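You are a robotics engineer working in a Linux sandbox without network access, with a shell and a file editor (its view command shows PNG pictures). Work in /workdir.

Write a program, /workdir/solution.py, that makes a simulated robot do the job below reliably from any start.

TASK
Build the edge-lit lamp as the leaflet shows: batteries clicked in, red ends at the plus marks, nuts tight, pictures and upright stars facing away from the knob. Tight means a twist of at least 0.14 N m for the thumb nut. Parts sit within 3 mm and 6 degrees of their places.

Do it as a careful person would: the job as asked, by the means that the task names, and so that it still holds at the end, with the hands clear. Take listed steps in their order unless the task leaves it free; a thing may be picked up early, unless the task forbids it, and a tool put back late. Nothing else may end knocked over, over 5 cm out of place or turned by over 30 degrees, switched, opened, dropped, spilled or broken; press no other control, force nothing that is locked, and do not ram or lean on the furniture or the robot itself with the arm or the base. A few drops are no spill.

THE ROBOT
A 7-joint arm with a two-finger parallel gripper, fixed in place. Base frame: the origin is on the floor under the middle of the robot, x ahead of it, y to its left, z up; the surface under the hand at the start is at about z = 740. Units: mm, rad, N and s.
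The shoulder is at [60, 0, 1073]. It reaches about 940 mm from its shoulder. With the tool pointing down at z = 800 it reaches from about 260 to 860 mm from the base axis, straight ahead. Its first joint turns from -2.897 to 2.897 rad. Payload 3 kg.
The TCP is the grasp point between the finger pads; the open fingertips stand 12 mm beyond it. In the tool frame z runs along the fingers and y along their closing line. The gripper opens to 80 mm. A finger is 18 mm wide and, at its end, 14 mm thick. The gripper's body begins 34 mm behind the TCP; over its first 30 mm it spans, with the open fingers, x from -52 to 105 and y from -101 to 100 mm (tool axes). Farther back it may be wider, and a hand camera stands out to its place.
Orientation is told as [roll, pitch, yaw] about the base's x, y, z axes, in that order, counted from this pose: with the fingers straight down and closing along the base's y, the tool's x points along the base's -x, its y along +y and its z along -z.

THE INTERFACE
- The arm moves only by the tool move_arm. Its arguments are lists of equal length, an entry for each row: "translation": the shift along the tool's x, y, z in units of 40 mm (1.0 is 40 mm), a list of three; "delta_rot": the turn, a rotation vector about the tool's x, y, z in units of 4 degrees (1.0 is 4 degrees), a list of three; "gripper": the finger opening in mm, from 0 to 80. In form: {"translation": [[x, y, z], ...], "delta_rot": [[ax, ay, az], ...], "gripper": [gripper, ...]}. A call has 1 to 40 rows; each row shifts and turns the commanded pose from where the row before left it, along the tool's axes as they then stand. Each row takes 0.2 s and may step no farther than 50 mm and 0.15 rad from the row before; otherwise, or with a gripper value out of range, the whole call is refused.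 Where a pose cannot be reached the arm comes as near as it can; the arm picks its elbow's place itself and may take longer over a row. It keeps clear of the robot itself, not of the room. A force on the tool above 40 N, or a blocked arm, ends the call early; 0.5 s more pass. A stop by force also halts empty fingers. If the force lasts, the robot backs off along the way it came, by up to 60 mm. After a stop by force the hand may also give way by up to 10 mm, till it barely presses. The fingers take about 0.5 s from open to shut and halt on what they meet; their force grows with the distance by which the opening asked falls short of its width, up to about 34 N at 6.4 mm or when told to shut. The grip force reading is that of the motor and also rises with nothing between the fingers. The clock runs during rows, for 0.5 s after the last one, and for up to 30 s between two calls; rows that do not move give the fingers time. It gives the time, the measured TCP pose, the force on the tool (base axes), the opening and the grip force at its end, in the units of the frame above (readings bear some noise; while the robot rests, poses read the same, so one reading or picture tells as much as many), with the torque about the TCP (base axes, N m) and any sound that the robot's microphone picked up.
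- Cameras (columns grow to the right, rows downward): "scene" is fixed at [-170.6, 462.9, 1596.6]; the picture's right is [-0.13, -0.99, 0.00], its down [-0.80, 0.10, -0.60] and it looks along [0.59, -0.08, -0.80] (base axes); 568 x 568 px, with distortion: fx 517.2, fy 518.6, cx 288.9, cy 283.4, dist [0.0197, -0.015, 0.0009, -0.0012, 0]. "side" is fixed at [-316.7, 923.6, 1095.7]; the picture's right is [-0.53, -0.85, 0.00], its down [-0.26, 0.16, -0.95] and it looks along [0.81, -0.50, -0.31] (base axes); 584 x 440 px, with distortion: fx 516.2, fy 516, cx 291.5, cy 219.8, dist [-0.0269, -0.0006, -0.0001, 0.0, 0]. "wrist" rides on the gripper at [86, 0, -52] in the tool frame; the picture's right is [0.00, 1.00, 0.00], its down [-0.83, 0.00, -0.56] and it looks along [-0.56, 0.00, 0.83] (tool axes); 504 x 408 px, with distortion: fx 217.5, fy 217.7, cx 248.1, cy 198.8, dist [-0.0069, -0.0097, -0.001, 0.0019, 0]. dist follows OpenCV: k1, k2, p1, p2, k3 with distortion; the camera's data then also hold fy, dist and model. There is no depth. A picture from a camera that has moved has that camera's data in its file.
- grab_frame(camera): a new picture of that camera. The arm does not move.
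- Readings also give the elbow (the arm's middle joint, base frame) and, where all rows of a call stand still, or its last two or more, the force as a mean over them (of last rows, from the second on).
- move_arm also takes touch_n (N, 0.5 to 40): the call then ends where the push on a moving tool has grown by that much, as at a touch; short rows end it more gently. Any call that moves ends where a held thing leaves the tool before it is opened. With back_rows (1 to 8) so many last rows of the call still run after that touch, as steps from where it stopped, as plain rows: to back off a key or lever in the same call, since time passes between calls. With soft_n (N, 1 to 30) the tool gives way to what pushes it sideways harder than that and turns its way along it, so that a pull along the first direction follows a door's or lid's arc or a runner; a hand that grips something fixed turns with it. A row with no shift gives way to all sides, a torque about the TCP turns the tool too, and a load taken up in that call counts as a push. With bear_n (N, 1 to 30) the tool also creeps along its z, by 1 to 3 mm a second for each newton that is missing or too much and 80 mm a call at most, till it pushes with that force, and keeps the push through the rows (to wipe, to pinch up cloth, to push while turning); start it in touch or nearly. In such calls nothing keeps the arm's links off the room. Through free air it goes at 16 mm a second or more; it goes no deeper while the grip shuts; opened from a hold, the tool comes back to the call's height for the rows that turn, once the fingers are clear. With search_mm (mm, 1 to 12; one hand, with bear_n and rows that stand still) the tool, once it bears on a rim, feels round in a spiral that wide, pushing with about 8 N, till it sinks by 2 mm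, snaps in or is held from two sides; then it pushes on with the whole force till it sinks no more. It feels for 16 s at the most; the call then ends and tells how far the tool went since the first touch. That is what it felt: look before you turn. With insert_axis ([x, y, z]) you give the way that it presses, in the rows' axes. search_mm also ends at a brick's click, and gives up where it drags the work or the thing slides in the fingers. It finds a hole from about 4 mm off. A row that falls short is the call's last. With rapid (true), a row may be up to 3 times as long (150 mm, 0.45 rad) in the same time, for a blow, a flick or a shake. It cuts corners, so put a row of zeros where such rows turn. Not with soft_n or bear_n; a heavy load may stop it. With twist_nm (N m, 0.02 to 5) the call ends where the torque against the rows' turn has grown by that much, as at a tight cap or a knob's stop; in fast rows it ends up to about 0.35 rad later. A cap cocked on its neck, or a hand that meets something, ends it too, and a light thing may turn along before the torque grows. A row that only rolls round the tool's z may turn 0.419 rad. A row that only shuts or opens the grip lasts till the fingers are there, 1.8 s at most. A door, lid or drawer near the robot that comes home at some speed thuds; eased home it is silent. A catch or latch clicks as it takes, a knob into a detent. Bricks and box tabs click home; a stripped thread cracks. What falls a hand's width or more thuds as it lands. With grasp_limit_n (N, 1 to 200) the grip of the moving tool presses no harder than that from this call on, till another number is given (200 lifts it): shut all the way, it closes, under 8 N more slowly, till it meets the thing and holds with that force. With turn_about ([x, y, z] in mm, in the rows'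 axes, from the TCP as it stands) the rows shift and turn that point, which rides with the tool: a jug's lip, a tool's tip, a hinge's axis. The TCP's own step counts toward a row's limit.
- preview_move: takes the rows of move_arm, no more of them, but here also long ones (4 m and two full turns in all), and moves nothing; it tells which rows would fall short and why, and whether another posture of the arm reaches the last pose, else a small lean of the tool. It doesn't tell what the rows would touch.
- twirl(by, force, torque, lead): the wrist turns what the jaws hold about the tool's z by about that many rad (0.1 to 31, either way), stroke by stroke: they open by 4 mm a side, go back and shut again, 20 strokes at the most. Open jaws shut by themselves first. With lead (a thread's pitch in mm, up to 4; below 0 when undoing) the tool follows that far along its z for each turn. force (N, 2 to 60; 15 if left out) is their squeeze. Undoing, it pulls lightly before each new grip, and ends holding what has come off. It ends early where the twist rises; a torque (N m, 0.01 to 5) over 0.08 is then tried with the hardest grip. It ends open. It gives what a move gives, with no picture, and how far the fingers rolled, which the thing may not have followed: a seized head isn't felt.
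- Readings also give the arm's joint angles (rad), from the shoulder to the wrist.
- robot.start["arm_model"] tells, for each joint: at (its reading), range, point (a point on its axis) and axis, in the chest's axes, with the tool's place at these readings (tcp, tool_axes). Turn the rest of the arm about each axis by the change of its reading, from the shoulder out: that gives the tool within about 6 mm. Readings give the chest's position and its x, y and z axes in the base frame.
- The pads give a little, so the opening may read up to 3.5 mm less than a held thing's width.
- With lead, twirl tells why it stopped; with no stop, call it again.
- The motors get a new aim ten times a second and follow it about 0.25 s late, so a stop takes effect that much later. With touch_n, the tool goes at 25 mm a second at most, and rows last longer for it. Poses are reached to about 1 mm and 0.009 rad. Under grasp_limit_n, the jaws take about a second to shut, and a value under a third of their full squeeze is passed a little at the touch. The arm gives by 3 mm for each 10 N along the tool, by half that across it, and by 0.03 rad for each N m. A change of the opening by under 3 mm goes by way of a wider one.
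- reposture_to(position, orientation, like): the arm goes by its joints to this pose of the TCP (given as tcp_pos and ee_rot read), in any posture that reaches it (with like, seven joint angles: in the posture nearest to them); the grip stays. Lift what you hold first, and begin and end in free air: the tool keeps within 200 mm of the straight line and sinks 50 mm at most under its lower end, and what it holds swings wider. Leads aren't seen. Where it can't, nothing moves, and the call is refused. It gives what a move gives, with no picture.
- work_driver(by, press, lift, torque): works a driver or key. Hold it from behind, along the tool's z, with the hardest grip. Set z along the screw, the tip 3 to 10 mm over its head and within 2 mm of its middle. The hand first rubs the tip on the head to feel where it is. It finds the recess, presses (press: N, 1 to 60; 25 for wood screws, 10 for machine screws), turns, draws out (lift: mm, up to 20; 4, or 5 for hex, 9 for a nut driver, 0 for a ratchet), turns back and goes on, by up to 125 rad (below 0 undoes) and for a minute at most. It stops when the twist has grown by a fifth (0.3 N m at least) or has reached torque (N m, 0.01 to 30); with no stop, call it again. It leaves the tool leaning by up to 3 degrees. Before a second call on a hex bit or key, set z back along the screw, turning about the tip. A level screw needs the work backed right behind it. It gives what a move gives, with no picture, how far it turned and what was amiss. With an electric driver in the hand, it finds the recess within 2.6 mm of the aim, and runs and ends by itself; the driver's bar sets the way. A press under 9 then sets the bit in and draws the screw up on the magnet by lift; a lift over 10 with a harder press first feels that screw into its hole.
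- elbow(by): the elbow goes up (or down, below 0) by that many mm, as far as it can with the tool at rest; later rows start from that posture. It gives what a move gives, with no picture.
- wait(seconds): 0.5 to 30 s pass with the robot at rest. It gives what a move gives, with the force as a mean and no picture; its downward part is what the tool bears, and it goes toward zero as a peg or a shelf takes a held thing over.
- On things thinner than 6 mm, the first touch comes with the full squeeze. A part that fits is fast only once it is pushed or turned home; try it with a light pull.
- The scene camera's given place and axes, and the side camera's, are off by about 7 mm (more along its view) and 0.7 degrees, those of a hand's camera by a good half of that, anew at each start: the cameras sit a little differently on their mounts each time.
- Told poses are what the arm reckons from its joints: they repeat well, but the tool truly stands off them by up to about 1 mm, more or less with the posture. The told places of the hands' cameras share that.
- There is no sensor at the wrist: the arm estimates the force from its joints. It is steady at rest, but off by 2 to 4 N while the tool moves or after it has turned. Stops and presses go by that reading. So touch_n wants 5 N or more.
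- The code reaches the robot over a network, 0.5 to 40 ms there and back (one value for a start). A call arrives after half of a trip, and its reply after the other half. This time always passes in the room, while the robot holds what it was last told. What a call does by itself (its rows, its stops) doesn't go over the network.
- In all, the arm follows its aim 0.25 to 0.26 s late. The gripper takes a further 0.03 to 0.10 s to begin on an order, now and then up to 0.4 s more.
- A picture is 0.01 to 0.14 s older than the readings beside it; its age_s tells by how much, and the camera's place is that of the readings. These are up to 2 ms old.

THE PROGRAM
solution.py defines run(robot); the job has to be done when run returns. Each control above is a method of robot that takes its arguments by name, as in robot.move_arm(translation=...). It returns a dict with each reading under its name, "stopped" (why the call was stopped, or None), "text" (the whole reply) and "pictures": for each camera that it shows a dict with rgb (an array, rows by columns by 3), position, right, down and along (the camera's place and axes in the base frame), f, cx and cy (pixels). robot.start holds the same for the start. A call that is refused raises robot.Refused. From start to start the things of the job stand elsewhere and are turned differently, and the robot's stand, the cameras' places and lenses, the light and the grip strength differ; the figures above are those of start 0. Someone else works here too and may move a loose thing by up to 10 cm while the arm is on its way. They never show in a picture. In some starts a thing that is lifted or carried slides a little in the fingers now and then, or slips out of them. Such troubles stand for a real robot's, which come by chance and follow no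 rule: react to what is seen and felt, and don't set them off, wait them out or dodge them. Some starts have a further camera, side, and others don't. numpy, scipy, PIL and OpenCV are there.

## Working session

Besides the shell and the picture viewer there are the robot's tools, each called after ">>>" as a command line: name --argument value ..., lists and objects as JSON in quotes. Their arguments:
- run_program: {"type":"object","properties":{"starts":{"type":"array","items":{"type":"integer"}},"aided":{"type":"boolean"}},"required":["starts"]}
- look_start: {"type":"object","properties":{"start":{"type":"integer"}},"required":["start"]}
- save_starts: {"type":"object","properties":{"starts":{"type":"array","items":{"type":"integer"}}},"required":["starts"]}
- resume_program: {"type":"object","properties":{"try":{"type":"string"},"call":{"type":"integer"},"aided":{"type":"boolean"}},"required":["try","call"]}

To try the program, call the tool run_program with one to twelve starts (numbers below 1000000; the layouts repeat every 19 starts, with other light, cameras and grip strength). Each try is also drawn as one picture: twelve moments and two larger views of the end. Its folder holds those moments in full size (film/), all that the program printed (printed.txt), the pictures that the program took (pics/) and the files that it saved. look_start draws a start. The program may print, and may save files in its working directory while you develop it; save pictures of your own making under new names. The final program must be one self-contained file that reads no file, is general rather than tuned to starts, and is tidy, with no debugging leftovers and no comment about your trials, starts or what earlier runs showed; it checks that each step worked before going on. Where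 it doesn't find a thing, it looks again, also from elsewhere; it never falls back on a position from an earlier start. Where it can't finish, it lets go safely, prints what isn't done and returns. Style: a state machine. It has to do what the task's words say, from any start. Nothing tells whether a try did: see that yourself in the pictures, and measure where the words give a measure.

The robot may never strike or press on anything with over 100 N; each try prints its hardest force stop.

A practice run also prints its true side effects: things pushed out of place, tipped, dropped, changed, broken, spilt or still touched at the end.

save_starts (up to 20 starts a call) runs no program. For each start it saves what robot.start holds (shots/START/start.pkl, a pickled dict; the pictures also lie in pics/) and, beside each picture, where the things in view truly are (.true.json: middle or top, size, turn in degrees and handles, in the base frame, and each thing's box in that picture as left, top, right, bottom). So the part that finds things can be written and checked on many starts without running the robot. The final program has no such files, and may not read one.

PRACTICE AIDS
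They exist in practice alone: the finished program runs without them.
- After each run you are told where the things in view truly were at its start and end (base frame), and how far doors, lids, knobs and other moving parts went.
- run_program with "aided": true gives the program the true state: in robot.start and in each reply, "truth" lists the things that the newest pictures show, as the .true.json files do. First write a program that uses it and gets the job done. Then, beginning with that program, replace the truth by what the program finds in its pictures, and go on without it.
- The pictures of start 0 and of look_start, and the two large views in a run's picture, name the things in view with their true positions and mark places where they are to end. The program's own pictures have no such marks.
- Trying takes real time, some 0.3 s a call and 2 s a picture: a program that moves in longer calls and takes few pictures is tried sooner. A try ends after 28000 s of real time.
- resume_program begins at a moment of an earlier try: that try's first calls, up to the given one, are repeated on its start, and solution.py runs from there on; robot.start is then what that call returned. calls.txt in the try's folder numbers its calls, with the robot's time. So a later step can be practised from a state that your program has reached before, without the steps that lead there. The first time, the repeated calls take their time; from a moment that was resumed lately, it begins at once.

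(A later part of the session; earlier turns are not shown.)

```bash
cd /workdir; cat src/d_view.py src/e_arm.py
```

```text
# ---------------------------------------------------------------------------- pictures

# The wrist camera's nominal pose on the tool: columns are the picture's right, down and along.
MOUNT = shift(86.3, 0.0, -52.0) @ turn(y=-0.5972) @ turn(z=math.pi / 2)
CONTRAST = 1.3 * np.eye(3) - 1.0 / 3.0
# Middle hue and half its range in degrees, range of saturation, range of value.
SHADES = {
    "green": (140, 26, (0.18, 2), (0.2, 9)), "pink": (333, 19, (0.17, 2), (0.3, 9)),
    "blue": (218, 19, (0.25, 2), (0.35, 9)), "red": (0, 14, (0.38, 2), (0.42, 9)),
    "green dot": (146, 35, (0.11, 2), (0.4, 9)), "pink dot": (333, 25, (0.14, 2), (0.45, 9)),
    "blue dot": (218, 25, (0.16, 2), (0.5, 9)), "navy": (226, 35, (0.12, 0.62), (-1, 0.66)),
    "brass": (44, 13, (0.45, 2), (0.4, 9)), "wood": (22, 12, (0.3, 0.72), (0.33, 0.95)),
    "print": (22, 22, (0.2, 2), (-1, 0.85)), "black": (0, 360, (-1, 2), (-1, 0.42)),
    "grey": (0, 360, (-1, 0.27), (0.17, 0.62)), "pale": (0, 360, (-1, 0.17), (0.48, 9)),
    "table": (0, 360, (-1, 0.13), (0.64, 9)),
}


class View:
    """One picture with its camera, white-balanced on the table."""

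    def __init__(self, picture, tool=None, gap=80.0, mount=MOUNT):
        self.focal = np.array([picture["f"], picture["fy"]], float)
        self.centre = np.array([picture["cx"], picture["cy"]], float)
        self.dist = np.array(picture["dist"], float)
        self.pose = np.eye(4)
        self.pose[:3] = np.array([picture[key] for key in ("right", "down", "along", "position")], float).T
        left, _, right = np.linalg.svd(self.pose[:3, :3])
        self.pose[:3, :3] = left @ right
        self.tool = None
        rgb = np.asarray(picture["rgb"], np.float32)
        self.clear = np.zeros(rgb.shape[:2], bool)
        self.clear[2:-2, 2:-2] = True
        if tool is not None:
            self.tool = self.pose @ inv(MOUNT)
            self.tool[:3, 3] = tool
            self.pose = self.tool @ mount
            self.clear &= ~self._hand_mask(gap)
        self.rgb = rgb / self._white(rgb[self.clear][::15])
        self._likeness = {}

    def _hand_mask(self, gap):
        mask = np.zeros(self.clear.shape, np.uint8)
        palm = self.project(apply(self.tool, [(29, -15, -33), (29, 15, -33)]))
        mask[int(palm[:, 1].min()):] = 1
        for solid in fingers(round(gap)).solids:
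            outline = np.rint(self.project(apply(self.tool, solid.corners))).astype(np.int32)
            cv2.fillConvexPoly(mask, cv2.convexHull(outline), 1)
        return cv2.dilate(mask, np.ones((9, 9), np.uint8)) > 0

    @staticmethod
    def _white(pixels):
        pixels = pixels[np.ptp(pixels, axis=1) < 0.3 * pixels.max(1)]
        level = pixels.sum(1)
        low, high = np.percentile(level, [60, 90])
        return np.median(pixels[(level >= low) & (level <= high)], axis=0).astype(np.float32)

    def pixels(self, local):
        """Where points given in the camera's axes show."""
        x, y = np.moveaxis(np.clip(local[..., :2] / np.maximum(local[..., 2:], 1e-3), -1.8, 1.8), -1, 0)
        k1, k2, p1, p2, k3 = self.dist
        r = x * x + y * y
        gain = 1 + r * (k1 + r * (k2 + r * k3))
        bent = np.stack([x * gain + 2 * p1 * x * y + p2 * (r + 2 * x * x),
                         y * gain + 2 * p2 * x * y + p1 * (r + 2 * y * y)], -1)
        return bent * self.focal + self.centre

    def project(self, points):
        return self.pixels(apply(inv(self.pose), points))

    def rays(self, pixels):
        ideal = (pixels - self.centre) / self.focal
        for _ in range(3):
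            ideal = ideal + (pixels - self.pixels(np.c_[ideal, np.ones(len(ideal))])) / self.focal
        return unit(np.c_[ideal, np.ones(len(ideal))]) @ self.pose[:3, :3].T

    def ground(self, pixels, height):
        """Where the pixels' rays meet a level plane."""
        rays = self.rays(np.asarray(pixels, float).reshape(-1, 2))
        return self.pose[:3, 3] + rays * ((height - self.pose[2, 3]) / np.minimum(rays[:, 2:], -1e-3))

    def _read(self, picture, pixels):
        columns, rows = np.moveaxis(np.rint(np.clip(pixels, 0, np.array(picture.shape[::-1]) - 1)).astype(int), -1, 0)
        return picture[rows, columns]

    def shows(self, pixels):
        return self._read(self.clear, pixels)

    def colours(self, pixels):
        grid = pixels.reshape(len(pixels), -1, 2).astype(np.float32)
        taken = cv2.remap(self.rgb, grid, None, cv2.INTER_CUBIC, borderMode=cv2.BORDER_REPLICATE)
        return taken.reshape(*pixels.shape[:-1], 3)

    def likeness(self, shade):
        """How much each pixel looks like a shade, from 0 to 1."""
        if shade not in self._likeness:
            hue, saturation, value = cv2.split(cv2.cvtColor(cv2.GaussianBlur(self.rgb, (0, 0), 0.6), cv2.COLOR_RGB2HSV))
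            middle, half, saturations, values = SHADES[shade]
            inside = [(half - np.abs((hue - middle + 180) % 360 - 180)) / 8,
                      (saturation - saturations[0]) / 0.1, (saturations[1] - saturation) / 0.1,
                      (value - values[0]) / 0.1, (values[1] - value) / 0.1]
            self._likeness[shade] = np.clip(np.min(inside, axis=0) + 0.5, 0, 1)
        return self._likeness[shade]

    def probe(self, shade, points, unseen=0.5):
        """The likeness at points of the room; a shade may begin with "not "."""
        pixels = self.project(points)
        found = self._read(self.likeness(shade.removeprefix("not ")), pixels)
        return np.where(self.shows(pixels), 1 - found if shade.startswith("not ") else found, unseen)

    def tones(self, pixels, bodies):
        """The colour that the models predict at each pixel, and the solid that gives it."""
        rays = self.rays(pixels)
        nearest = np.full(len(pixels), np.inf)
        tones = np.ones((len(pixels), 3))
        owners = np.zeros(len(pixels), np.int64)
        for body in bodies:
            to_camera = inv(self.pose) @ body.pose
            eye, local = inv(to_camera)[:3, 3], rays @ body.pose[:3, :3]
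            for solid in body.solids:
                corners = apply(to_camera, solid.corners)
                if corners[:, 2].min() > 5:
                    outline = self.pixels(corners)
                    near = np.flatnonzero(((pixels > outline.min(0) - 3) & (pixels < outline.max(0) + 3)).all(1))
                else:
                    near = np.arange(len(pixels) if corners[:, 2].max() > 0 else 0)
                if len(near):
                    depth = solid.depths(eye, local[near])
                    first = depth < nearest[near]
                    hit = near[first]
                    nearest[hit], tones[hit], owners[hit] = depth[first], solid.tone, id(solid)
        return tones, owners


class Edges:
    """The outline of a body as one view should show it, matched with the edges that it does show."""

    def __init__(self, view, body, others, reach, most=900):
        self.view = view
        self.points, self.normals, self.found = np.zeros((0, 3)), np.zeros((0, 2)), np.zeros((0, 2))
        self.expected = 0
        points, tangents, outward, owners = self._outline(view, body)
        where = view.project(apply(body.pose, points))
        along = view.project(apply(body.pose, points + 0.2 * tangents)) - where
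        normals = unit(along) @ [[0, 1.0], [-1.0, 0]]
        normals *= np.sign(((view.project(apply(body.pose, points + 0.2 * outward)) - where) * normals).sum(1))[:, None]
        keep = np.flatnonzero(view.shows(where) & (norm(along, axis=1) > 0.02))
        keep = keep[::len(keep) // (3 * most) + 1]
        if not len(keep):
            return
        points, where, normals, owners = points[keep], where[keep], normals[keep], owners[keep]
        probes = where + np.array([-0.1, -1.5, 0.3, 2.5])[:, None, None] * normals
        tones, met = view.tones(probes.reshape(-1, 2), [body, *others])
        tones = tones.reshape(4, -1, 3)
        contrast = (tones[0] - tones[2]) @ CONTRAST
        keep = ((met[:len(points)] == owners) & (norm(contrast, axis=1) > 0.1)
                & (norm(tones[1] - tones[0], axis=1) < 0.1) & (norm(tones[3] - tones[2], axis=1) < 0.3))
        self.expected = int(keep.sum())
        if self.expected:
            self._search(points[keep], where[keep], normals[keep], contrast[keep], reach)

    @staticmethod
    def _outline(view, body):
        eye = apply(inv(body.pose), view.pose[:3, 3])
        parts = []
        for solid in body.solids:
            facing = np.einsum("nkj,nj->nk", solid.faces, eye - solid.points) > 0
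            rim = (facing[:, 0] != facing[:, 1]) & np.isfinite(solid.tone[0])
            parts.append((solid.points[rim], solid.tangents[rim], solid.faces[rim].sum(1),
                          np.full(rim.sum(), id(solid))))
        return [np.concatenate(column) for column in zip(*parts)]

    def _search(self, points, where, normals, contrast, reach):
        steps = np.arange(-reach - 2, reach + 2.1, 0.5)
        across = normals @ [[0, 1.0], [-1.0, 0]]
        line = where[:, None] + steps[:, None] * normals[:, None]
        colours = sum(self.view.colours(line + side * across[:, None]) for side in (-0.8, 0.0, 0.8)) / 3
        weights = contrast @ CONTRAST / (contrast ** 2).sum(1)[:, None]
        fall, light_fall = (self._fall(np.einsum("nsc,nc->ns", values, weights))
                            for values in (colours, np.maximum(colours, 0) ** 2.2))
        steps = steps[2:-2]
        inner = fall[:, 2:-2]
        peak = (inner >= fall[:, 1:-3]) & (inner > fall[:, 3:-1]) & (inner > 0.2)
        score = peak * np.minimum(inner, 0.9) * (1 - 0.45 * (steps[2:-2] / reach) ** 2)
        best, rows = score.argmax(1) + 2, np.arange(len(points))
        # Lenses blur the light itself, so the edge is placed on linear values.
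        best += np.argmax([light_fall[rows, best + k] for k in (-1, 0, 1)], 0) - 1
        before, top, after = (light_fall[rows, best + k] for k in (-1, 0, 1))
        slide = steps[best] + np.clip(0.25 * (after - before) / np.maximum(2 * top - before - after, 1e-6), -0.4, 0.4)
        good = score.max(1) > 0
        self.points, self.normals = points[good], normals[good]
        self.found = (where + slide[:, None] * normals)[good]

    @staticmethod
    def _fall(profile):
        return profile[:, :-4] + profile[:, 1:-3] - profile[:, 3:-1] - profile[:, 4:]

    def misfit(self, to_camera):
        """Signed pixel distances of the model's edge points from the edges found."""
        return ((self.view.pixels(apply(to_camera, self.points)) - self.found) * self.normals).sum(1)


# ---------------------------------------------------------------------------- the arm

ROW_TIME = 0.2
FULL_STRETCH = 713.0


class Setback(Exception):
    """A step did not work and has to be tried anew."""


class Chain:
    """The arm's seven joints."""

    def __init__(self, start):
        model, chest = start["arm_model"], np.array(start["chest position"])
        self.rest, self.limits = np.array(model["at"]), np.array(model["range"])
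        self.points, self.axes = np.array(model["point"]) + chest, unit(np.array(model["axis"]))
        self.tool = shift(*(model["tcp"] + chest))
        self.tool[:3, :3] = np.array(model["tool_axes"]).T
        self.shoulder = self.points[1]
        wrist = apply(inv(self.tool), self.points[5])
        self.wrist_back, self.wrist_aside = -wrist[2], norm(wrist[:2])

    def forward(self, joints):
        """The tool's pose, and a point on each joint's axis with that axis."""
        pose, points, axes = np.eye(4), [], []
        for point, axis, angle in zip(self.points, self.axes, joints - self.rest):
            points.append(apply(pose, point))
            axes.append(pose[:3, :3] @ axis)
            step = turn(*axis * angle)
            step[:3, 3] = point - step[:3, :3] @ point
            pose = pose @ step
        return pose @ self.tool, np.array(points), np.array(axes)

    def stretch(self, pose):
        """The least distance of the wrist from the shoulder with the tool at this pose."""
        shoulder = apply(inv(pose), self.shoulder)
        return math.hypot(shoulder[2] + self.wrist_back, norm(shoulder[:2]) - self.wrist_aside)

    def bearing(self, point):
        return math.atan2(point[1] - self.shoulder[1], point[0] - self.shoulder[0])

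    def distance(self, points):
        return norm(np.asarray(points)[..., :2] - self.shoulder[:2], axis=-1)

    def around(self, bearing, distance, height):
        return np.array([*(self.shoulder[:2] + distance * np.array([math.cos(bearing), math.sin(bearing)])), height])

    def solve(self, pose, margin=0.04):
        """Joint angles for a pose with the elbow up and a margin to their limits, or None."""
        bearing, (low, high) = self.bearing(pose[:3, 3]), self.limits.T
        middle = (low[6] + high[6]) / 2
        joints = np.array([bearing, 0.6, 0, 1.6, 0, 0.9, middle + wrap(bearing - yaw_of(pose) - middle)])
        for count in range(60):
            now, points, axes = self.forward(joints)
            error = np.r_[(pose - now)[:3, 3] / 300, cv2.Rodrigues(pose[:3, :3] @ now[:3, :3].T)[0].ravel()]
            if count > 12 and norm(error) < 1e-3:
                return joints if (joints > low + margin).all() and (joints < high - margin).all() else None
            slope = np.vstack([np.cross(axes, now[:3, 3] - points).T / 300, axes.T])
            inverse = slope.T @ inv(slope @ slope.T + 1e-4 * np.eye(6))
            upright = -0.4 * joints * (np.arange(7) == 2) * (count < 12)
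            step = inverse @ (error - slope @ upright) + upright
            joints = joints + step * min(1.0, 0.4 / max(np.abs(step).max(), 1e-9))
        return None


class Arm:
    """Moves in terms of poses. The aim is the pose last asked for, the pose is the one measured."""

    def __init__(self, robot):
        self.robot, self.chain = robot, Chain(robot.start)
        self.opening = robot.start["finger_gap"]
        self._read(robot.start)

    def _read(self, reply, aim=None):
        roll, pitch, yaw = reply["ee_rot"]
        self.pose = shift(*reply["tcp_pos"]) @ turn(z=yaw) @ turn(y=pitch) @ turn(x=roll) @ FINGERS_DOWN
        self.gap, self.joints = reply["finger_gap"], np.array(reply["joint angles"])
        self.stopped, self.heard = reply["stopped"], str(reply.get("heard"))
        self.aim = self.pose if aim is None or self.stopped else aim
        return not self.stopped

    def _rows(self, poses, **options):
        for first in range(0, len(poses), 40):
            batch = poses[first:first + 40]
            rows = np.array([offset(a, b) for a, b in zip([self.aim, *batch], batch)])
            reply = self.robot.move_arm(translation=(rows[:, :3] / 40).tolist(),
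                                        delta_rot=(np.degrees(rows[:, 3:]) / 4).tolist(),
                                        gripper=[float(np.clip(self.opening, 0, 80))] * len(rows), **options)
            if not self._read(reply, batch[-1]):
                return False
        return True

    def move(self, *goals, speed=150.0, rest=0, **options):
        """Goes through the poses in straight lines; false if the move was stopped."""
        poses = []
        for start, goal in zip([self.aim, *goals], goals):
            way = offset(start, goal)
            count = max(1, math.ceil(norm(way[:3]) / (speed * ROW_TIME)), math.ceil(norm(way[3:]) / 0.12))
            poses += [start @ nudge(way * (i + 1) / count) for i in range(count)]
        return self._rows(poses + poses[-1:] * rest, **options)

    def feel(self, step, speed=9.0, touch_n=8.0):
        """Shifts the tool until it touches something; true if it went all the way."""
        start, way = self.aim, unit(step)
        if self.move(shift(*step) @ start, speed=speed, touch_n=touch_n):
            return True
        if norm(offset(start, self.pose)[3:]) < 0.02:
            self.aim = shift(*way * ((self.pose - start)[:3, 3] @ way)) @ start
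        return False

    def swing(self, goal, joints, splits=3):
        """Goes to a pose by the joints, in halves where the whole way is refused."""
        upright = goal @ FINGERS_DOWN
        angles = [math.atan2(upright[2, 1], upright[2, 2]), -math.asin(upright[2, 0]),
                  math.atan2(upright[1, 0], upright[0, 0])]
        try:
            reply = self.robot.reposture_to(position=goal[:3, 3].tolist(), orientation=angles, like=joints.tolist())
        except self.robot.Refused:
            if not splits:
                raise
            half = (self.joints + joints) / 2
            return self.swing(self.chain.forward(half)[0], half, splits - 1) and self.swing(goal, joints, splits - 1)
        return self._read(reply, goal)

    def grip(self, opening, force=200.0):
        self.opening = opening
        self._rows([self.aim] * 2, grasp_limit_n=force)

    def twirl(self, **options):
        """Turns what is between the jaws; gives how far the fingers rolled."""
        reply = self.robot.twirl(**options)
        self._read(reply)
        self.opening = self.gap
        return reply["fingers rolled"]

    def picture(self, camera):
        return self.robot.grab_frame(camera=camera)["pictures"][camera]
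```

```bash
cd /workdir; cat src/f_finder.py src/g_kinds.py
```

```text
# ---------------------------------------------------------------------------- finding and measuring

RESTING = np.array([10, 10, 0.7, 0.004, 0.004, 0.15])


def ring(x, y, z, radius, count=8):
    angles = np.arange(count) * 2 * math.pi / count
    return np.c_[x + radius * np.cos(angles), y + radius * np.sin(angles), np.full(count, z)]


def frame(x, y, z):
    """Points along the four sides of a rectangle."""
    steps = np.array([-0.7, 0, 0.7])
    return np.vstack([lattice((-x, x), steps * y, z), lattice(steps * x, (-y, y), z)])


class Look:
    """How a thing looks from afar: groups of points with the shade that each group should show.

    A telling look is proof enough where a gleam or a tilt spoils the outline.
    """

    def __init__(self, marks, yaws, step=3.0, telling=False):
        self.marks, self.yaws, self.step, self.telling = marks, np.asarray(yaws, float), step, telling

    def matches(self, view, height, within, most):
        """The best few level poses at a height, each with a score up to 1."""
        shade, (anchor, *_) = self.marks[0]
        rows, columns = np.nonzero((view.likeness(shade) > 0.5) & view.clear)
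        seeds = view.ground(np.c_[columns, rows], height + anchor[2])
        seeds = np.unique(np.round(seeds[within(seeds), :2] / self.step), axis=0) * self.step
        seeds = seeds[::len(seeds) // 4000 + 1]
        yaws = np.tile(self.yaws, len(seeds))
        spots = np.repeat(in_plan(seeds), len(self.yaws)) - np.exp(1j * yaws) * complex(*anchor[:2])
        scores = np.ones(len(spots))
        for shade, points in self.marks:
            plan = spots[:, None] + np.exp(1j * yaws)[:, None] * in_plan(points)
            heights = np.broadcast_to(height + points[:, 2], plan.shape)
            share = view.probe(shade, np.stack([plan.real, plan.imag, heights], -1)).mean(1)
            keep = share > 0.45
            spots, yaws, scores = spots[keep], yaws[keep], (scores * share ** (1 / len(self.marks)))[keep]
        found = []
        while len(spots) and len(found) < most:
            best = scores.argmax()
            near = np.abs(spots - spots[best]) < 16
            alike = near & (scores > scores[best] - 0.02) & (np.abs(wrap(yaws - yaws[best])) < 0.6)
            spot, yaw = spots[alike].mean(), yaws[best] + wrap(yaws[alike] - yaws[best]).mean()
            found.append((scores[best], flat(spot.real, spot.imag, height, yaw)))
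            spots, yaws, scores = spots[~near], yaws[~near], scores[~near]
        return found


def turns(count, whole=2 * math.pi):
    return np.arange(count) * whole / count


def bar_look(tone):
    return Look([(tone, lattice((-55, 55), (-5, 5), 16)), (tone, lattice(np.arange(-44, 45, 11), (-5, 5), 16)),
                 ("not " + tone, lattice((-69, 69), 0, 12)), ("not " + tone, lattice((-40, 0, 40), (-20, 20), 8)),
                 ("pale", lattice((-70, -35, 0, 35, 70), (-28, 28), 0))],
                turns(48, math.pi))


def rack_look(with_panels):
    def slot(name, xs, zs):
        return lattice(xs, RACK_SLOTS[name], zs)

    return Look([
        ("pink", slot("pink pane", (24, 0, 45), (88, 78))), ("green", slot("green pane", range(-50, 51, 20), (40, 50))),
        ("blue", slot("blue pane", range(-45, 31, 15), (118, 136))),
        ("not green", slot("green pane", (-66, 66), (40, 52))), ("not blue", slot("blue pane", (-66, 66), (105, 115))),
        ("not blue", slot("blue pane", (-30, 0), 162)),
    ] + [("print", np.vstack([slot("left panel", (-62, 0, 62), 26), slot("right panel", (-62, 0, 62), 26),
                              slot("long panel", (-88, 0, 88), 26)]))] * with_panels, turns(90), 4.0)


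BASE_LOOK = Look([(tone + " dot", lattice((-74, 74), ROWS[tone], 0)) for tone in ("pink", "green", "blue")]
                 + [("black", lattice((-96, 96), (-74, 74), (15, 30))),
                    ("pale", np.vstack([lattice((-74, 74), (-26, 2), 0), lattice((-92, 92), (-30, 10), 0)]))], turns(120))
DECK_LOOK = Look([("black", np.vstack([(*KNOB, 26), ring(*KNOB, 26, 9, 3)])), ("wood", lattice((-45, 45), 52, 5)),
                  ("wood", frame(106, 81, 5)), ("not wood", frame(122, 97, 5))], turns(90))
BATTERY_LOOK = Look([("red", lattice((17, 20), 0, 2)), ("navy", lattice((-20, -12, -4, 5), 0, 2)),
                     ("not navy", np.vstack([lattice((-12, 0), (-14, 14), 0), (-33, 0, 0)])),
                     ("not red", np.vstack([lattice(18, (-14, 14), 0), (32, 0, 0), (0, 0, 2)]))],
                    turns(36), 2.0, telling=True)
NUT_LOOK = Look([("brass", np.vstack([(0, 0, 12), ring(0, 0, 12, 7)])), ("not brass", ring(0, 0, 9, 19))],
                [0], 2.0, telling=True)
NUT_FACE = np.vstack([(0, 0, 14), ring(0, 0, 14, 2.2), ring(0, 0, 14, 4.5)])
MAT_LOOK = Look([("grey", np.vstack([(0, 0, 3), frame(26, 37, 3)])), ("pale", frame(39, 50, 0))], turns(36, math.pi))


def measure(body, views, others, sigma=RESTING, reaches=(6, 3, 2), pivot=None):
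    """Fits a body's pose to the edges in the views; sigma holds about the pivot, by default the body's origin.

    Gives the pose, the share of the outline that was seen where it belongs, and the fit's uncertainty.
    A seventh unknown takes up the blur that makes a whole outline look fatter or thinner.
    """
    pivot = body.pose if pivot is None else pivot
    rest, change = inv(pivot) @ body.pose, np.zeros(7)
    cameras = [inv(view.pose) @ pivot for view in views]
    for reach in reaches:
        edges = [Edges(view, body.at(pivot @ nudge(change[:6]) @ rest), others, reach) for view in views]
        if sum(len(found.points) for found in edges) < 8:
            return body.pose, 0.0, sigma

        def misfit(seven):
            pose = nudge(seven[:6]) @ rest
            return np.concatenate([found.misfit(camera @ pose) for found, camera in zip(edges, cameras)]) + seven[6]

        change, doubt = least_squares(misfit, np.r_[sigma, 0.15], change)
    share = (np.abs(misfit(change)) < 0.8).sum() / sum(found.expected for found in edges)
    return pivot @ nudge(change[:6]) @ rest, share, doubt[:6]


def track(body, view, others, sigma=RESTING):
    """Measures a body that may have shifted by some mm since it was last seen; gives its pose and share."""
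    best = measure(body, [view], others, sigma)
    for x, y, yaw in ((0, 0, 0), (0, 4, 0), (0, -4, 0), (4, 0, 0), (-4, 0, 0), (0, 0, 0.04), (0, 0, -0.04)):
        if best[1] > (0.95 if body.name.endswith("bar") else 0.8):
            break
        again = measure(body.at(body.pose @ flat(x, y, 0, yaw)), [view], others, sigma, (12, 6, 3, 2))
        best = again if again[1] > best[1] + 0.05 else best
    return best[:2]


def extent(body, view, others):
    """How many points of a body's outline a view should show."""
    return Edges(view, body, others, 2).expected


def exposure(body, view, others):
    """The part of a body that lies open in a view, from 0 to 1."""
    points = 0.9 * body.points[::len(body.points) // 200 + 1] + 0.1 * body.points.mean(0)
    pixels = view.project(apply(body.pose, points))
    _, owners = view.tones(pixels, [body, *others])
    return (view.shows(pixels) & np.isin(owners, [id(solid) for solid in body.solids])).mean()


def in_line(view, body, others):
    """Whether the line of sight to a body passes through the middle of one of the others."""
    def way_to(thing):
        return apply(thing.pose, thing.corners.mean(0)) - view.pose[:3, 3]

    return any(norm(np.cross(unit(way_to(body)), way_to(other))) < 16 for other in others)


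def upside_down(nut, view, presumed):
    """Whether a standing nut has its bore on top, which shows as a play of light on an otherwise plain face."""
    light = view.colours(view.project(apply(nut.pose, NUT_FACE))).sum(-1)
    return np.ptp(light) > (0.3 if presumed else 0.8) * light.mean()


def recognise(body, view, others, upset):
    """Measures a body, which if upset may lie in any posture; gives it as it lies, its share and the uncertainty."""
    def fit(twin, spin):
        pose, share, doubt = measure(twin.at(body.pose @ turn(z=spin)), [view], others)
        twin = twin.at(flat(*pose[:3, 3], yaw_of(pose)))
        return twin, share, doubt

    def evidence(found):
        twin, share, _ = found
        return (share - 0.5) * extent(twin, view, others) * (1.0 if twin.lies_like(body) else 0.85)

    if not (upset and body.postures):
        return fit(body, 0.0)
    fits = [fit(twin, spin) for twin in body.postures for spin in twin.spins]
    twin, share, doubt = max([fit(body, 0.0)] + [found for found in fits if found[1] > 0.65], key=evidence)
    if body.name == "nut" and len(twin.spins) == 1:
        upright, _, inverted = body.postures
        twin = (inverted if upside_down(twin, view, body.solids is inverted.solids) else upright).at(twin.pose)
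    return twin, share, doubt


def slide_of_sheet(view, sheet, margin):
    """The pose of a plain sheet, seen edge-on, that has slid between the fingers; None if it sits as before.

    The sheet's rim shows as a narrow ridge, with a step in colour at each of its corners.
    """
    pads = view.tool @ shift(z=4)
    corners = apply(inv(pads) @ sheet.pose, np.unique(sheet.corners * [1, 0, 1], axis=0))
    corners = corners[np.argsort(np.angle((corners - corners.mean(0)) @ [1, 0, 1j]))]
    eye = apply(inv(pads), view.pose[:3, 3])
    sides = [(a, b) for a, b in zip(corners, np.roll(corners, -1, 0)) if np.cross(b - a, eye - a)[1] > 0]
    ends = np.unique(np.vstack(sides), axis=0)
    points = np.vstack([ends] + [a + (b - a) * np.linspace(0, 1, 25)[1:-1, None] for a, b in sides])
    slides = lattice(np.arange(-8, 8.1), np.arange(-1.5, 7, 1.5), np.arange(-0.4, 0.401, 0.01))
    moved = (points @ [1, 0, 1j]) * np.exp(-1j * slides[:, 2:]) + in_plan(slides)[:, None]
    moved = np.stack([moved.real, np.broadcast_to(points[:, 1], moved.shape), moved.imag], -1)
    local = apply(inv(view.pose) @ pads, moved)
    where, aside = view.pixels(local), (2 * view.focal[0] / local[..., 2:] + 2) * [1, 0]
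    middle, left, right, above, below = (view.colours(where + step) for step in (0, -aside, aside, (0, -1.5), (0, 1.5)))
    seen = (where[..., 1] > 3) & (where[..., 1] < view.project(apply(view.tool, (29, 0, -33)))[1] - 4)
    ridge = np.minimum(np.minimum(norm(middle - left, axis=-1), norm(middle - right, axis=-1)) / 0.12, 1)
    step = np.minimum(norm(above - below, axis=-1) / 0.15, 1)
    rim = (seen * (ridge - 0.3 - step))[:, len(ends):].reshape(len(slides), len(sides), -1)
    lengths = np.abs(np.gradient(where[:, len(ends):, 1].reshape(rim.shape), axis=2))
    scores = ((rim * lengths).sum((1, 2)) + 20 * (seen * (step - 0.5))[:, :len(ends)].sum(1)
              - np.abs(slides) @ [1.5, 2, 60])
    x, z, pitch = slides[scores.argmax()]
    note(' sheet', x, z, round(pitch, 2), round(scores.max() - scores[(np.abs(slides) < (2.5, 2.5, 0.035)).all(1)].max()))
    if scores.max() < scores[(np.abs(slides) < (2.5, 2.5, 0.035)).all(1)].max() + margin:
        return None
    return pads @ shift(x, 0, z) @ turn(y=pitch) @ inv(pads) @ sheet.pose


# ---------------------------------------------------------------------------- grips and steps

HALF_TURN = turn(z=math.pi)
SIDES = (0.0, math.pi)
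SKEWS = (0.0, 0.3, -0.3, 0.6, -0.6, 0.9, -0.9)
PRESS_HOVER = 4.0


class Grip:
    """The tool's pose on a part as it holds, and as it picks; only a direct grip can fit the part."""

    def __init__(self, cost, width, hold, skew=0.0, direct=True, roll=0.0):
        self.cost, self.width, self.hold, self.direct = cost, width, hold, direct
        self.span = width / math.cos(skew) + 19 * abs(math.tan(skew)) / hold[2, 2] ** 2 + 12 * abs(roll)
        tips = apply(hold, (0, 0, FINGERTIP))
        self.pick = shift(*tips + 12 * abs(roll) * UP) @ turn(z=skew) @ turn(x=roll) @ shift(*-tips) @ hold

    def higher(self, height):
        twin = copy.copy(self)
        twin.pick = raised(self.pick, height)
        return twin


def reaching_down(x, y, tips, yaw, lean):
    """A tool pose whose lowest fingertip corner is at a height."""
    return hand_at((x, y, tips + FINGERTIP * math.cos(lean) + 9.5 * abs(math.sin(lean))), yaw, lean)


def bar_grips(tips):
    """A bar is held by its upper half, so that the fingers pass its neighbours. Gripped askew, it turns into line."""
    grips = [Grip(abs(x) / 60 + 2 * abs(lean) + 8 * abs(skew), 14, reaching_down(x, 0, tips, yaw, lean), skew, not skew)
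             for x, yaw, lean, skew in product((0, -14, 14, -28, 28, -48, 48), SIDES, (0, 0.2, -0.2, -0.4, -0.62), SKEWS)]
    return grips + [Grip(2 + abs(x) / 60 + 2 * abs(lean) + 5 * abs(roll), 14, reaching_down(x, 0, 6, yaw, lean), 0, False, roll)
                    for x, yaw, lean, roll in product((0, -45, 45), SIDES, (0, -0.3, -0.55), (0.2, -0.2, 0.38, -0.38))]


def battery_grips():
    """A battery is held only with the pads well down its sides, or by its ends."""
    grips = []
    for x, yaw, lean, skew in product((0, -6, 6, -16, 16), SIDES, (0, 0.2, -0.2, -0.4, -0.6), SKEWS):
        hold = reaching_down(x, 0, -7.3, yaw, lean)
        grips.append(Grip(abs(x) / 10 + 2 * abs(lean) + 3 * abs(skew), 14, hold, skew, abs(x) < 10 and not skew))
    return grips + [Grip(1 + abs(lean) + 3 * abs(skew), 48, reaching_down(0, 0, -6, yaw + math.pi / 2, lean), skew, False)
                    for yaw, lean, skew in product(SIDES, (0, 0.2, -0.2, -0.3, -0.4, -0.55, -0.68), (0, 0.2, -0.2))]


def panel_grips(length):
    grips = []
    for x, yaw, lean in product(np.linspace(-1, 1, 9) * (length / 2 - 20), SIDES, (0, 0.15, 0.3, 0.45, -0.2, -0.4)):
        pose = reaching_down(x, 0, 15, yaw, lean)
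        end = apply(inv(pose), lattice(math.copysign(length / 2, pose[0, 0]), 0, (0, 33)))
        seen = apply(inv(MOUNT), end)
        hidden = (np.abs(seen[:, 1]) > 0.8 * seen[:, 2]).any()
        grips.append(Grip(abs(x) / 80 + abs(lean) + 2 * hidden, 4, pose))
    return grips


def pane_grips(tone):
    corners = np.array(PANE_TOPS[tone], float)
    spots = np.vstack([corners, (corners[1:] + corners[:-1]) / 2])
    inward = unit((0, corners[:, 1].mean() - 40) - spots)
    leans = (0, 0.3, 0.55, 0.66, 0.75, -0.3, -0.55, -0.66, -0.75, -0.85, -0.95, -1.15)
    return [Grip(abs(x) / 60 + abs(lean) + (10 - depth) / 6, 4, hand_at((x, 0, z), yaw, lean))
            for depth in (10, 4) for (x, z), yaw, lean in product(spots + depth * inward, SIDES, leans)]


def deck_grips():
    return [Grip(2 * abs(lean) + 1 - math.cos(yaw + math.pi / 2), 28, reaching_down(*KNOB, DECK_THICKNESS + 2, yaw, lean))
            for yaw, lean in product(turns(24), (0, -0.2, -0.35, -0.5, -0.65))]


def nut_grips():
    return [Grip(3 * abs(lean), 21, reaching_down(0, 0, 3, yaw, lean), direct=lean == 0)
            for yaw, lean in product(turns(12), (0, -0.25, -0.45, -0.65))]


def post_grips():
    return [Grip(2 * abs(lean), 20, reaching_down(math.copysign(100, x), math.copysign(75, y), 13, yaw, lean))
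            for (x, y), yaw, lean in product(STUDS, turns(4), (0, -0.25))]


def pushes(y, tips, gap, leans):
    """Places for the fingers side by side across a thing's y, leaning along it."""
    return [Grip(abs(lean - leans[0]), gap, reaching_down(0, y, tips, side * math.pi / 2, side * lean))
            for side, lean in product((1, -1), leans)]


def top_of(part):
    """The point nearest to the middle of a part's top."""
    top = part.points[part.points[:, 2] > part.points[:, 2].max() - 0.3]
    return top[norm(top - top.mean(0), axis=1).argmin()]


def presses(x, y, z):
    """Places for the shut fingers just above a point."""
    return [Grip(abs(math.cos(yaw)), 0, reaching_down(x, y, z + PRESS_HOVER, yaw, 0)) for yaw in turns(8)]


BEHIND_GREEN_PANE = [grip for y, tips in product((62, 67), (48, 58)) for grip in pushes(y, tips, 30, (0.2, 0.35, 0.5))]
BEFORE_RACK_STEP = pushes(6, 15, 50, (0.0, 0.15, 0.3))
BEYOND_DECK_SLOT = pushes(ROWS["green"] + 3, DECK_THICKNESS - 3, 0, (0.65,))[1:]


class Kind(Body):
    """A kind of part. It lies with its origin at rest above the table, and goes in by depth, one of its ends first."""

    def __init__(self, name, solids, grips, depth, flips, ends=(), look=None, rest=0.0, count=1):
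        super().__init__(name, solids)
        self.grips, self.flips = sorted(grips, key=lambda grip: grip.cost), flips
        self.ends, self.look, self.rest, self.count = ends, look, rest, count
        self.release, self.rise = RELEASES.get(name, (np.eye(4), 0.0))
        self.depth = depth - self.release[2, 3]
        self.leans = LEANS.get(name.split()[-1], [np.eye(4)])
        self.place, self.spins, self.slack = np.eye(4), [0.0], 0.0

    def askew(self, lean):
        """Whether a lean in its seat is too much to leave."""
        middle = (0, 0, self.corners[:, 2].max() / 2)
        return len(self.leans) > 1 and (abs(apply(lean, middle)[1]) > 2.0 or abs(offset(np.eye(4), lean)[3]) > 0.1)

    def posture(self, roll, better, turning, spins, slack=0.0):
        """Adds a way of lying. With the turning grips, the part can be set down within a slack of the better one."""
        low, high = apply(roll, self.corners).min(0), apply(roll, self.corners).max(0)
        place, (length, width, height) = shift(*(low + high) / [-2, -2, np.inf] - low * UP) @ roll, high - low
        plain = [Grip(abs(x) / 60 + 2 * abs(lean) + 8 * abs(skew), width,
                      reaching_down(x, 0, max(2, height - 20), yaw, lean), skew, False)
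                 for x, yaw, lean, skew in product({0, *span(0, length // 60 * 14), *span(0, length // 60 * 24)},
                                                   SIDES, (0, 0.2, -0.2, -0.4, -0.62), SKEWS)]
        twin = Kind(self.name, [solid.placed(place) for solid in self.solids], turning(place) + plain, 0,
                    [np.eye(4)] if slack else self.flips, look=self.look)
        twin.place, twin.better, twin.spins, twin.slack = place, better, turns(spins), slack
        self.postures = twin.postures = self.postures or [self]
        self.postures.append(twin)
        return twin

    def lies_like(self, other):
        return self.solids is other.solids and (len(self.spins) == 1 or self.pose[:3, 0] @ other.pose[:3, 0] > 0.9)

    def turned(self, spot):
        """The poses in which to let go of a toppled part, so that it comes to lie in the better posture at a spot."""
        poses = [spot @ turn(x=self.slack) @ self.better.place @ flip @ inv(self.place) for flip in self.flips]
        return [raised(pose, spot[2, 3] - apply(pose, self.corners)[:, 2].min()) for pose in poses]

    def settled(self, pose):
        """The part as it comes to lie when let go at a pose."""
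        if self.better is None or pose[2, 2] > 0.9:
            return self.at(pose)
        level = max((pose @ self.place @ flip @ inv(self.better.place) for flip in self.flips), key=lambda p: p[2, 2])
        return self.better.at(flat(*level[:2, 3], apply(pose, self.corners)[:, 2].min(), yaw_of(level)))


def with_bar_postures(bar):
    """The hand can't roll near the table, so a toppled bar is stood on its end and laid down anew."""
    def at_ends(width, sides, place=np.eye(4)):
        return [Grip(0.75 + lean, width, place @ reaching_down(48 * math.cos(yaw), 0, 2, yaw, lean))
                for yaw, lean in product(sides, (-0.75, -0.62))]

    standing = bar.posture(turn(y=-math.pi / 2), bar, lambda place: at_ends(14, [0.0], place), 2)
    bar.posture(turn(x=math.pi / 2), standing, lambda _: at_ends(18, SIDES), 2)
    bar.posture(turn(x=math.pi), standing, lambda _: at_ends(14, SIDES), 1)
    return bar


def with_nut_postures(nut):
    """A toppled nut is turned about the line of the grip, by most of a quarter turn at a time."""
    def across(height):
        tools = [reaching_down(0, 0, 1.2, side * math.pi / 2, lean) for side, lean in product((1, -1), (-0.78, 0.49))]
        return [Grip(0, 21, shift(y=tool[1, 2] * (tool[2, 3] - height) / tool[2, 2]) @ tool) for tool in tools]

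    on_side = nut.posture(turn(x=math.pi / 2), nut, lambda _: across(10.6), 12, 0.3)
    nut.posture(turn(x=math.pi), on_side, lambda _: across(8.0), 1, 0.3)
    return nut


def make_kinds():
    def ends(length):
        return lattice(span(0, length / 2), 0, 0)

    one_way, either_way = [np.eye(4)], [np.eye(4), HALF_TURN]
    kinds = [
        Kind("battery", battery_solids(), battery_grips(), 8, one_way, (), BATTERY_LOOK, 7.0, len(CLIPS)),
        Kind("deck", deck_solids(), deck_grips(), STUD_TOP - POST_HEIGHT, one_way, np.c_[STUDS, np.zeros(4)],
             DECK_LOOK, BATTEN_HEIGHT),
        with_nut_postures(Kind("nut", nut_solids(), nut_grips(), STUD_TOP - DECK_TOP, [turn(z=a) for a in turns(8)],
                               (), NUT_LOOK, count=len(STUDS))),
    ]
    for tone in ROWS:
        bar = Kind(f"{tone} bar", bar_solids(tone), bar_grips(8 if tone == "pink" else 10), 5.8, either_way, ends(120), bar_look(tone))
        kinds.append(with_bar_postures(bar))
        kinds.append(Kind(f"{tone} pane", pane_solids(tone), pane_grips(tone), DECK_TOP - GROOVE_FLOOR, one_way, ends(116)))
    for name, (length, tone) in PANELS.items():
        kinds.append(Kind(name, panel_solids(length, tone), panel_grips(length), POST_HEIGHT,
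                          one_way if name == "star panel" else either_way, ends(length)))
    return {kind.name: kind for kind in kinds}


# The leaflet's steps: a kind of part and its pose in the lamp. The middle bar goes first to leave the fingers room.
STEPS = (
    [(f"{tone} bar", shift(y=ROWS[tone])) for tone in ("pink", "blue", "green")]
    + [("battery", shift(x, CLIP_ROW, CLIP_HEIGHT)) for x in CLIPS]
    + [("long panel", shift(y=77)), ("left panel", flat(-102, 0, 0, math.pi / 2)),
       ("right panel", flat(102, 0, 0, math.pi / 2)), ("star panel", shift(y=-77)), ("deck", shift(z=POST_HEIGHT))]
    + [("nut", shift(x, y, DECK_TOP)) for x, y in STUDS]
    + [(f"{tone} pane", shift(0, ROWS[tone], GROOVE_FLOOR)) for tone in ("blue", "pink", "green")]
)
# Where a close neighbour leaves the fingers no room, a part is lowered leaning away from it, raised so far that the
# fingers open above the neighbour, and left to settle by itself.
RELEASES = {"blue bar": (shift(0, -0.55, 1.4) @ turn(x=-0.2), 2.5), "green bar": (shift(0, 0.55, 1.4) @ turn(x=0.2), 2.5),
            "pink pane": (shift(0, 0.6, 13) @ turn(x=0.055), 0.0), "green pane": (shift(0, 0.5, 9) @ turn(x=0.04), 0.0)}
# How a part may stand in its seat: a bar can wedge between its walls, and a pane leans within the play of its slot.
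LEANS = {"bar": [np.eye(4)] + [shift(0, side * 0.84, 2) @ turn(x=side * 0.29) for side in (-1, 1)],
         "pane": [shift(z=10) @ turn(x=roll) @ shift(z=-10) for roll in sorted(0.037 * np.arange(-5, 6), key=abs)]}
```

```bash
cd /workdir; cat src/h_bench.py src/i_worker.py
```

```text
# ---------------------------------------------------------------------------- the bench

# The leaflet leans back from beyond this distance from the shoulder.
BACK_LIMIT, BACK_SLOPE = 865.0, 0.5
NEAREST_PART, FARTHEST_PART, FARTHEST_STATION = 250.0, 885.0, 930.0
# With fewer points of its outline in view, a thing can't be told.
LEAST_EXTENT = 25
STATIONS = ("base", "rack", "mat", "deck")


class Bench:
    """What is known about the things on the table."""

    def __init__(self, chain):
        self.chain, self.kinds = chain, make_kinds()
        self.table = 740.0
        self.base, self.rack = Kind("base", base_solids(), post_grips(), 0, ()), Body("rack", rack_solids())
        self.mat = Body("mat", mat_solids())
        self.battens = Body("battens", [box((-80, 80), (-96, 96), (-BATTEN_HEIGHT, 0), "unknown")])
        self.loose, self.fitted = [self.kinds[name].at(None) for name in RACK_SLOTS], {}
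        # The kinds of which a part was lost, and so may have toppled.
        self.upset = set()

    def bodies(self, *without):
        everything = [self.base, self.rack, self.mat, self.battens, *self.loose, *self.fitted.values()]
        return [body for body in everything if body.pose is not None and not any(body is other for other in without)]

    def cloud(self, *without):
        return np.vstack([np.zeros((0, 3))] + [apply(body.pose, body.points) for body in self.bodies(*without)])

    def named(self, name):
        return [part for part in self.loose if part.name == name]

    def racked(self):
        return [part for part in self.loose if part.name in RACK_SLOTS
                and (part.pose is None or norm((part.pose - self.slot(part.name))[:2, 3]) < 15)]

    def slot(self, name):
        return self.rack.pose @ shift(y=RACK_SLOTS[name])

    def remove(self, part):
        self.loose = [other for other in self.loose if other is not part]
        self.fitted = {step: other for step, other in self.fitted.items() if other is not part}

    def missing(self, name):
        fitted = sum(part.name == name for part in self.fitted.values())
        return self.kinds[name].count - fitted - len(self.named(name))

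    def lamp(self):
        """What shows of the lamp from above: its deck once that is on, and its base until then."""
        return next((part for part in self.fitted.values() if part.name == "deck"), self.base)

    def move_lamp(self, pose):
        """Shifts and turns the whole lamp so that what shows of it comes to a pose."""
        shown = self.lamp().pose
        change = flat(*pose[:2, 3], shown[2, 3], yaw_of(pose)) @ inv(shown)
        for body in (self.base, *self.fitted.values()):
            body.pose = change @ body.pose

    def move_rack(self, pose):
        racked, self.rack.pose = self.racked(), pose
        for part in racked:
            part.pose = self.slot(part.name)

    def filled_rack(self):
        """The rack and what stands in it, as one body."""
        solids = [solid.placed(shift(y=RACK_SLOTS[part.name])) for part in self.racked() for solid in part.solids]
        return Body("rack", self.rack.solids + solids, self.rack.pose)

    def ground_under(self, point):
        """The height of what a small part would lie on at a place."""
        deck = next((part for part in [*self.fitted.values(), *self.loose] if part.name == "deck"), None)
        for body, top in ((deck, DECK_THICKNESS), (self.base, 0.0), (self.mat, MAT_THICKNESS)):
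            if body and body.pose is not None and (np.abs(apply(inv(body.pose), point)) < body.corners.max(0))[:2].all():
                return body.pose[2, 3] + top
        return self.table

    def _settled(self, body, pose, view):
        """The pose at which a small part looks the same in a view, but lies on what is under it."""
        if body.name in STATIONS:
            return pose
        ray = pose[:3, 3] - view.pose[:3, 3]
        return shift(*ray * (self.ground_under(pose[:3, 3]) - self.table) / ray[2]) @ pose

    def search(self, body, look, height, views, most=1, near=None, least=0.6, known=()):
        """The body as it lies wherever the views show it, the surest first; known places are tried as well."""
        def within(points):
            if near is not None:
                return norm(points[:, :2] - near[:2], axis=1) < 130 + np.abs(body.corners).max()
            farthest = FARTHEST_STATION if body.name in STATIONS else FARTHEST_PART
            return (self.chain.distance(points) > NEAREST_PART) & (self.chain.distance(points) < farthest)

        found, things = [], []
        others = self.bodies(body, *([self.rack, *self.racked()] if body.name == "rack" else self.named(body.name)))
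        kin = [part for part in self.fitted.values() if part.name == body.name and part is not body]
        fixtures = [other for other in others if other in (self.rack, self.battens) and body.name != "deck"]
        for view in views:
            guesses = [(score, body.at(self._settled(body, pose, view)))
                       for score, pose in look.matches(view, height, within, most + 1)]
            for score, guess in guesses + [(1.2, part) for part in known]:
                thing, share, doubt = recognise(guess, view, others, body.name in self.upset)
                proven = share > least or look.telling and 0.95 < score <= 1
                if (proven and exposure(thing, view, others) > 0.4 and not in_line(view, thing, kin)
                        and all(other.distance(thing.pose[None, :3, 3] + 3 * UP) > 0 for other in fixtures)):
                    found.append((score * max(share, 0.5) - 0.1 * norm(doubt[:2]), thing))
        for _, thing in sorted(found, key=lambda match: -match[0]):
            if thing.apart(things, 16):
                things.append(thing)
        return things[:most]

    def find_rack(self, views):
        """Looks for the rack by its panes; false if the views don't show it."""
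        look = rack_look(with_panels=len(self.racked()) == len(RACK_SLOTS))
        found = self.search(self.filled_rack(), look, self.table + RACK_FLOOR, views)
        if found:
            self.move_rack(found[0].pose)
        return bool(found)

    def find_parts(self, views, only_missing=False):
        """Renews the list of loose parts as far as the views show the table."""
        for kind in self.kinds.values():
            known = self.named(kind.name)
            wanted = self.missing(kind.name) + len(known)
            if kind.look is None or wanted <= 0 or only_missing and wanted == len(known):
                continue
            unseen = [part for part in known if all(exposure(part, view, self.bodies(part)) < 0.85 for view in views)]
            found = self.search(kind, kind.look, self.table + kind.rest, views, kind.count + 1, known=known)
            parts = (unseen + [part for part in found if part.apart(unseen, 16)])[:wanted]
            self.loose = [part for part in self.loose if part.name != kind.name] + parts
            if kind.name == "deck" and parts and self.battens.pose is None:
                self.battens.pose = parts[0].pose

    def overreach(self, points):
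        """How far the points stand out into where the leaflet may be."""
        return (self.chain.distance(points) - BACK_SLOPE * (points[:, 2] - self.table)).max() - BACK_LIMIT

    def hand_points(self, tool, gap, held=None):
        points = [apply(tool, fingers(round(gap)).corners), apply(tool, PALM.corners)]
        return np.vstack(points + ([apply(tool @ held.pose, held.corners)] if held else []))

    def room(self, tool, gap, cloud):
        """The clearance of the fingers, and that of the rest of the hand."""
        return (fingers(round(gap)).at(tool).distance(cloud),
                min(PALM.at(tool).distance(cloud), apply(tool, PALM.corners)[:, 2].min() - self.table))

    def arm_room(self, joints, cloud):
        tool, points, _ = self.chain.forward(joints)
        hub = apply(tool, (0, 0, -self.chain.wrist_back))
        centres = [points[5], (points[5] + hub) / 2, *(points[5] + (points[3] - points[5]) * k for k in (0.2, 0.4))]
        tall = cloud[cloud[:, 2] > min(centre[2] for centre in centres) - 65 - FAR]
        return min(norm(tall - centre, axis=1).min(initial=65 + FAR) for centre in centres) - 65


# ---------------------------------------------------------------------------- moving and looking

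TRAVEL_HEIGHTS = (62, 80, 105, 135, 175, 215, 260, 310)
SAFE_DESCENT = 55.0


class Worker:
    """The arm at the bench: it travels clear of what is known, and looks."""

    def __init__(self, robot):
        self.arm = Arm(robot)
        self.chain = self.arm.chain
        self.bench = Bench(self.chain)
        self.mount = MOUNT
        self.held, self.held_gap = None, 0.0

    def picture(self):
        return View(self.arm.picture("wrist"), self.arm.pose[:3, 3], self.arm.gap, self.mount)

    def go(self, *goals, **options):
        self.arm.move(*goals, **options)
        self._check()

    def _check(self):
        if self.held and self.arm.gap < self.held_gap - 2.5:
            name, self.held = self.held.name, None
            raise Setback(f"the {name} slipped out of the fingers")
        if self.arm.stopped:
            raise Setback(f"a move was {self.arm.stopped}")

    def _aloft(self, pose, height):
        """The way from a pose up to a height within reach, and in from the leaflet."""
        bench, gap = self.bench, self.arm.opening
        high = raised(pose, max(0.0, bench.table + height - bench.hand_points(pose, gap, self.held)[:, 2].min()))
        inward = unit((self.chain.shoulder - high[:3, 3]) * [1, 1, 0])
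        high = shift(*inward * 1.1 * max(0.0, self.chain.stretch(high) - FULL_STRETCH)) @ high
        return [high, shift(*inward * max(0.0, bench.overreach(bench.hand_points(high, gap, self.held)))) @ high]

    def _free_room(self, joints, cloud):
        """The clearance of the arm, the hand and what it holds, on their way through the air."""
        bench, tool = self.bench, self.chain.forward(joints)[0]
        points = bench.hand_points(tool, self.arm.opening, self.held)
        return min(*bench.room(tool, self.arm.opening, cloud), bench.arm_room(joints, cloud),
                   25 - bench.overreach(points), points[:, 2].min() - bench.table - 35,
                   self.held.at(tool @ self.held.pose).distance(cloud) if self.held else FAR)

    def _way_room(self, start, end, cloud):
        return min(self._free_room(joints, cloud) for joints in np.linspace(start, end, 3 + int(np.abs(end - start).max() / 0.07)))

    def travel(self, goal):
        """Goes up as far as needed, across by the joints, and down to a pose."""
        cloud, ways = self.bench.cloud(), []
        for height in TRAVEL_HEIGHTS:
            out, back = self._aloft(self.arm.aim, height), self._aloft(goal, height)
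            start, end = self.chain.solve(out[1]), self.chain.solve(back[1])
            if end is not None:
                room = self._way_room(self.arm.joints if start is None else start, end, cloud)
                ways.append((min(room, 14), -height, out, back, end))
                if room >= 14:
                    break
        if not ways:
            raise Setback("a place is out of reach")
        _, _, out, back, end = max(ways, key=lambda way: way[:2])
        out = [pose for pose, before in zip(out, [self.arm.aim, *out]) if norm((pose - before)[:3, 3]) > 2]
        if out:
            self.go(*out)
        self.arm.swing(back[1], end)
        self._check()
        if norm((back[0] - back[1])[:3, 3]) > 2:
            self.go(back[0], speed=80)
        self.go(goal, rest=1, speed=SAFE_DESCENT)

    def view_of(self, point, side=0.0, distance=260.0):
        """A picture of a point from well above it, from the robot's side or another."""
        cloud, yaws = self.bench.cloud(), self.chain.bearing(point) + side + np.array([0, 0.5, -0.5])
        for lift, yaw, lean in product((0, 45, 90, 150), yaws, (-0.3, -0.1, 0.1, 0.3)):
            tool = hand_at((0, 0, 0), yaw, lean)
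            tool[:3, 3] = point - apply(tool @ MOUNT, (0, -0.2 * distance, distance))
            tool = raised(tool, lift + max(0.0, self.bench.table + 175 - tool[2, 3]))
            joints = self.chain.solve(tool) if self.chain.stretch(tool) < FULL_STRETCH - 10 else None
            if joints is not None and self._free_room(joints, cloud) > 14:
                self.travel(tool)
                return self.picture()
        raise Setback("there is no place to look from")

    def sweep(self, bearings, distance):
        """Pictures of the table from high above."""
        views, self.arm.opening = [], 0.0
        for bearing in sorted(bearings, reverse=self.chain.bearing(self.arm.pose[:3, 3]) > np.mean(bearings)):
            tool = hand_at(self.chain.around(bearing, distance, self.bench.table + 320), bearing, -0.22)
            if self.chain.solve(tool) is not None:
                self.travel(tool)
                views.append(self.picture())
        return views

    def stand_clear(self):
        bearing = self.chain.bearing(self.arm.pose[:3, 3])
        self.travel(hand_at(self.chain.around(bearing, 450, self.bench.table + 300), bearing))

    def _outline_of_base(self, view):
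        """The base's edges in one view, wherever in it the base shows."""
        base, sigma = self.bench.base, np.array([5, 5, 8, 0.01, 0.01, 0.03])
        matches = BASE_LOOK.matches(view, base.pose[2, 3], lambda points: norm(points - base.pose[:3, 3], axis=1) < 240, 2)
        for guess in [pose for _, pose in matches] + [base.pose]:
            pose, share, _ = measure(base.at(guess), [view], [], sigma, (10, 6, 3, 2))
            if share > 0.75:
                return Edges(view, base.at(pose), [], 2)
        raise Setback("the base was not seen from above")

    def _fit_mount(self, outlines):
        """The camera's pose on the tool and the base's pose that suit all views, with the base at its known height."""
        base = self.bench.base

        def misfit(twelve):
            mount, pose = MOUNT @ nudge(twelve[:6]), base.pose @ nudge(twelve[6:])
            return np.concatenate([edges.misfit(inv(edges.view.tool @ mount) @ pose) for edges in outlines])

        sigma = np.array([4, 4, 4, 0.007, 0.007, 0.007, 10, 10, 0.1, 0.002, 0.002, 0.1])
        change, _ = least_squares(misfit, sigma, rounds=10)
        if np.percentile(np.abs(misfit(change)), 80) > 1.0:
            raise Setback("the base did not show alike from all sides")
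        return MOUNT @ nudge(change[:6]), base.pose @ nudge(change[6:])

    def calibrate(self):
        """Finds the camera's true place on the tool by turning over the base, and the table's height by touch."""
        bench, arm, base, outlines = self.bench, self.arm, self.bench.base, []
        base.pose = flat(*base.pose[:2, 3], bench.table + PLATE_HEIGHT, yaw_of(base.pose))
        bearing = self.chain.bearing(base.pose[:3, 3])
        above = self.chain.around(bearing, min(730.0, self.chain.distance(base.pose[:3, 3])), bench.table + 125)
        for yaw in (-0.5, 0.0, 0.5, 1.0):
            self.travel(hand_at(above, bearing + yaw * math.pi))
            outlines.append(self._outline_of_base(self.picture()))
        _, base.pose = self._fit_mount(outlines)
        spot = min(apply(base.pose, lattice((-15, 15), (-50, 10), FINGERTIP)), key=self.chain.distance)
        arm.opening = 0.0
        self.go(*(hand_at(spot + height * UP, bearing + math.pi) for height in (35, 15)), rest=2, speed=SAFE_DESCENT)
        if arm.feel(-35 * UP):
            raise Setback("the base plate was not felt")
        base.pose[2, 3] = arm.pose[2, 3] - FINGERTIP - 0.2
        bench.table = base.pose[2, 3] - PLATE_HEIGHT
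        self.go(raised(arm.aim, 10))
        self.mount, base.pose = self._fit_mount(outlines)
```

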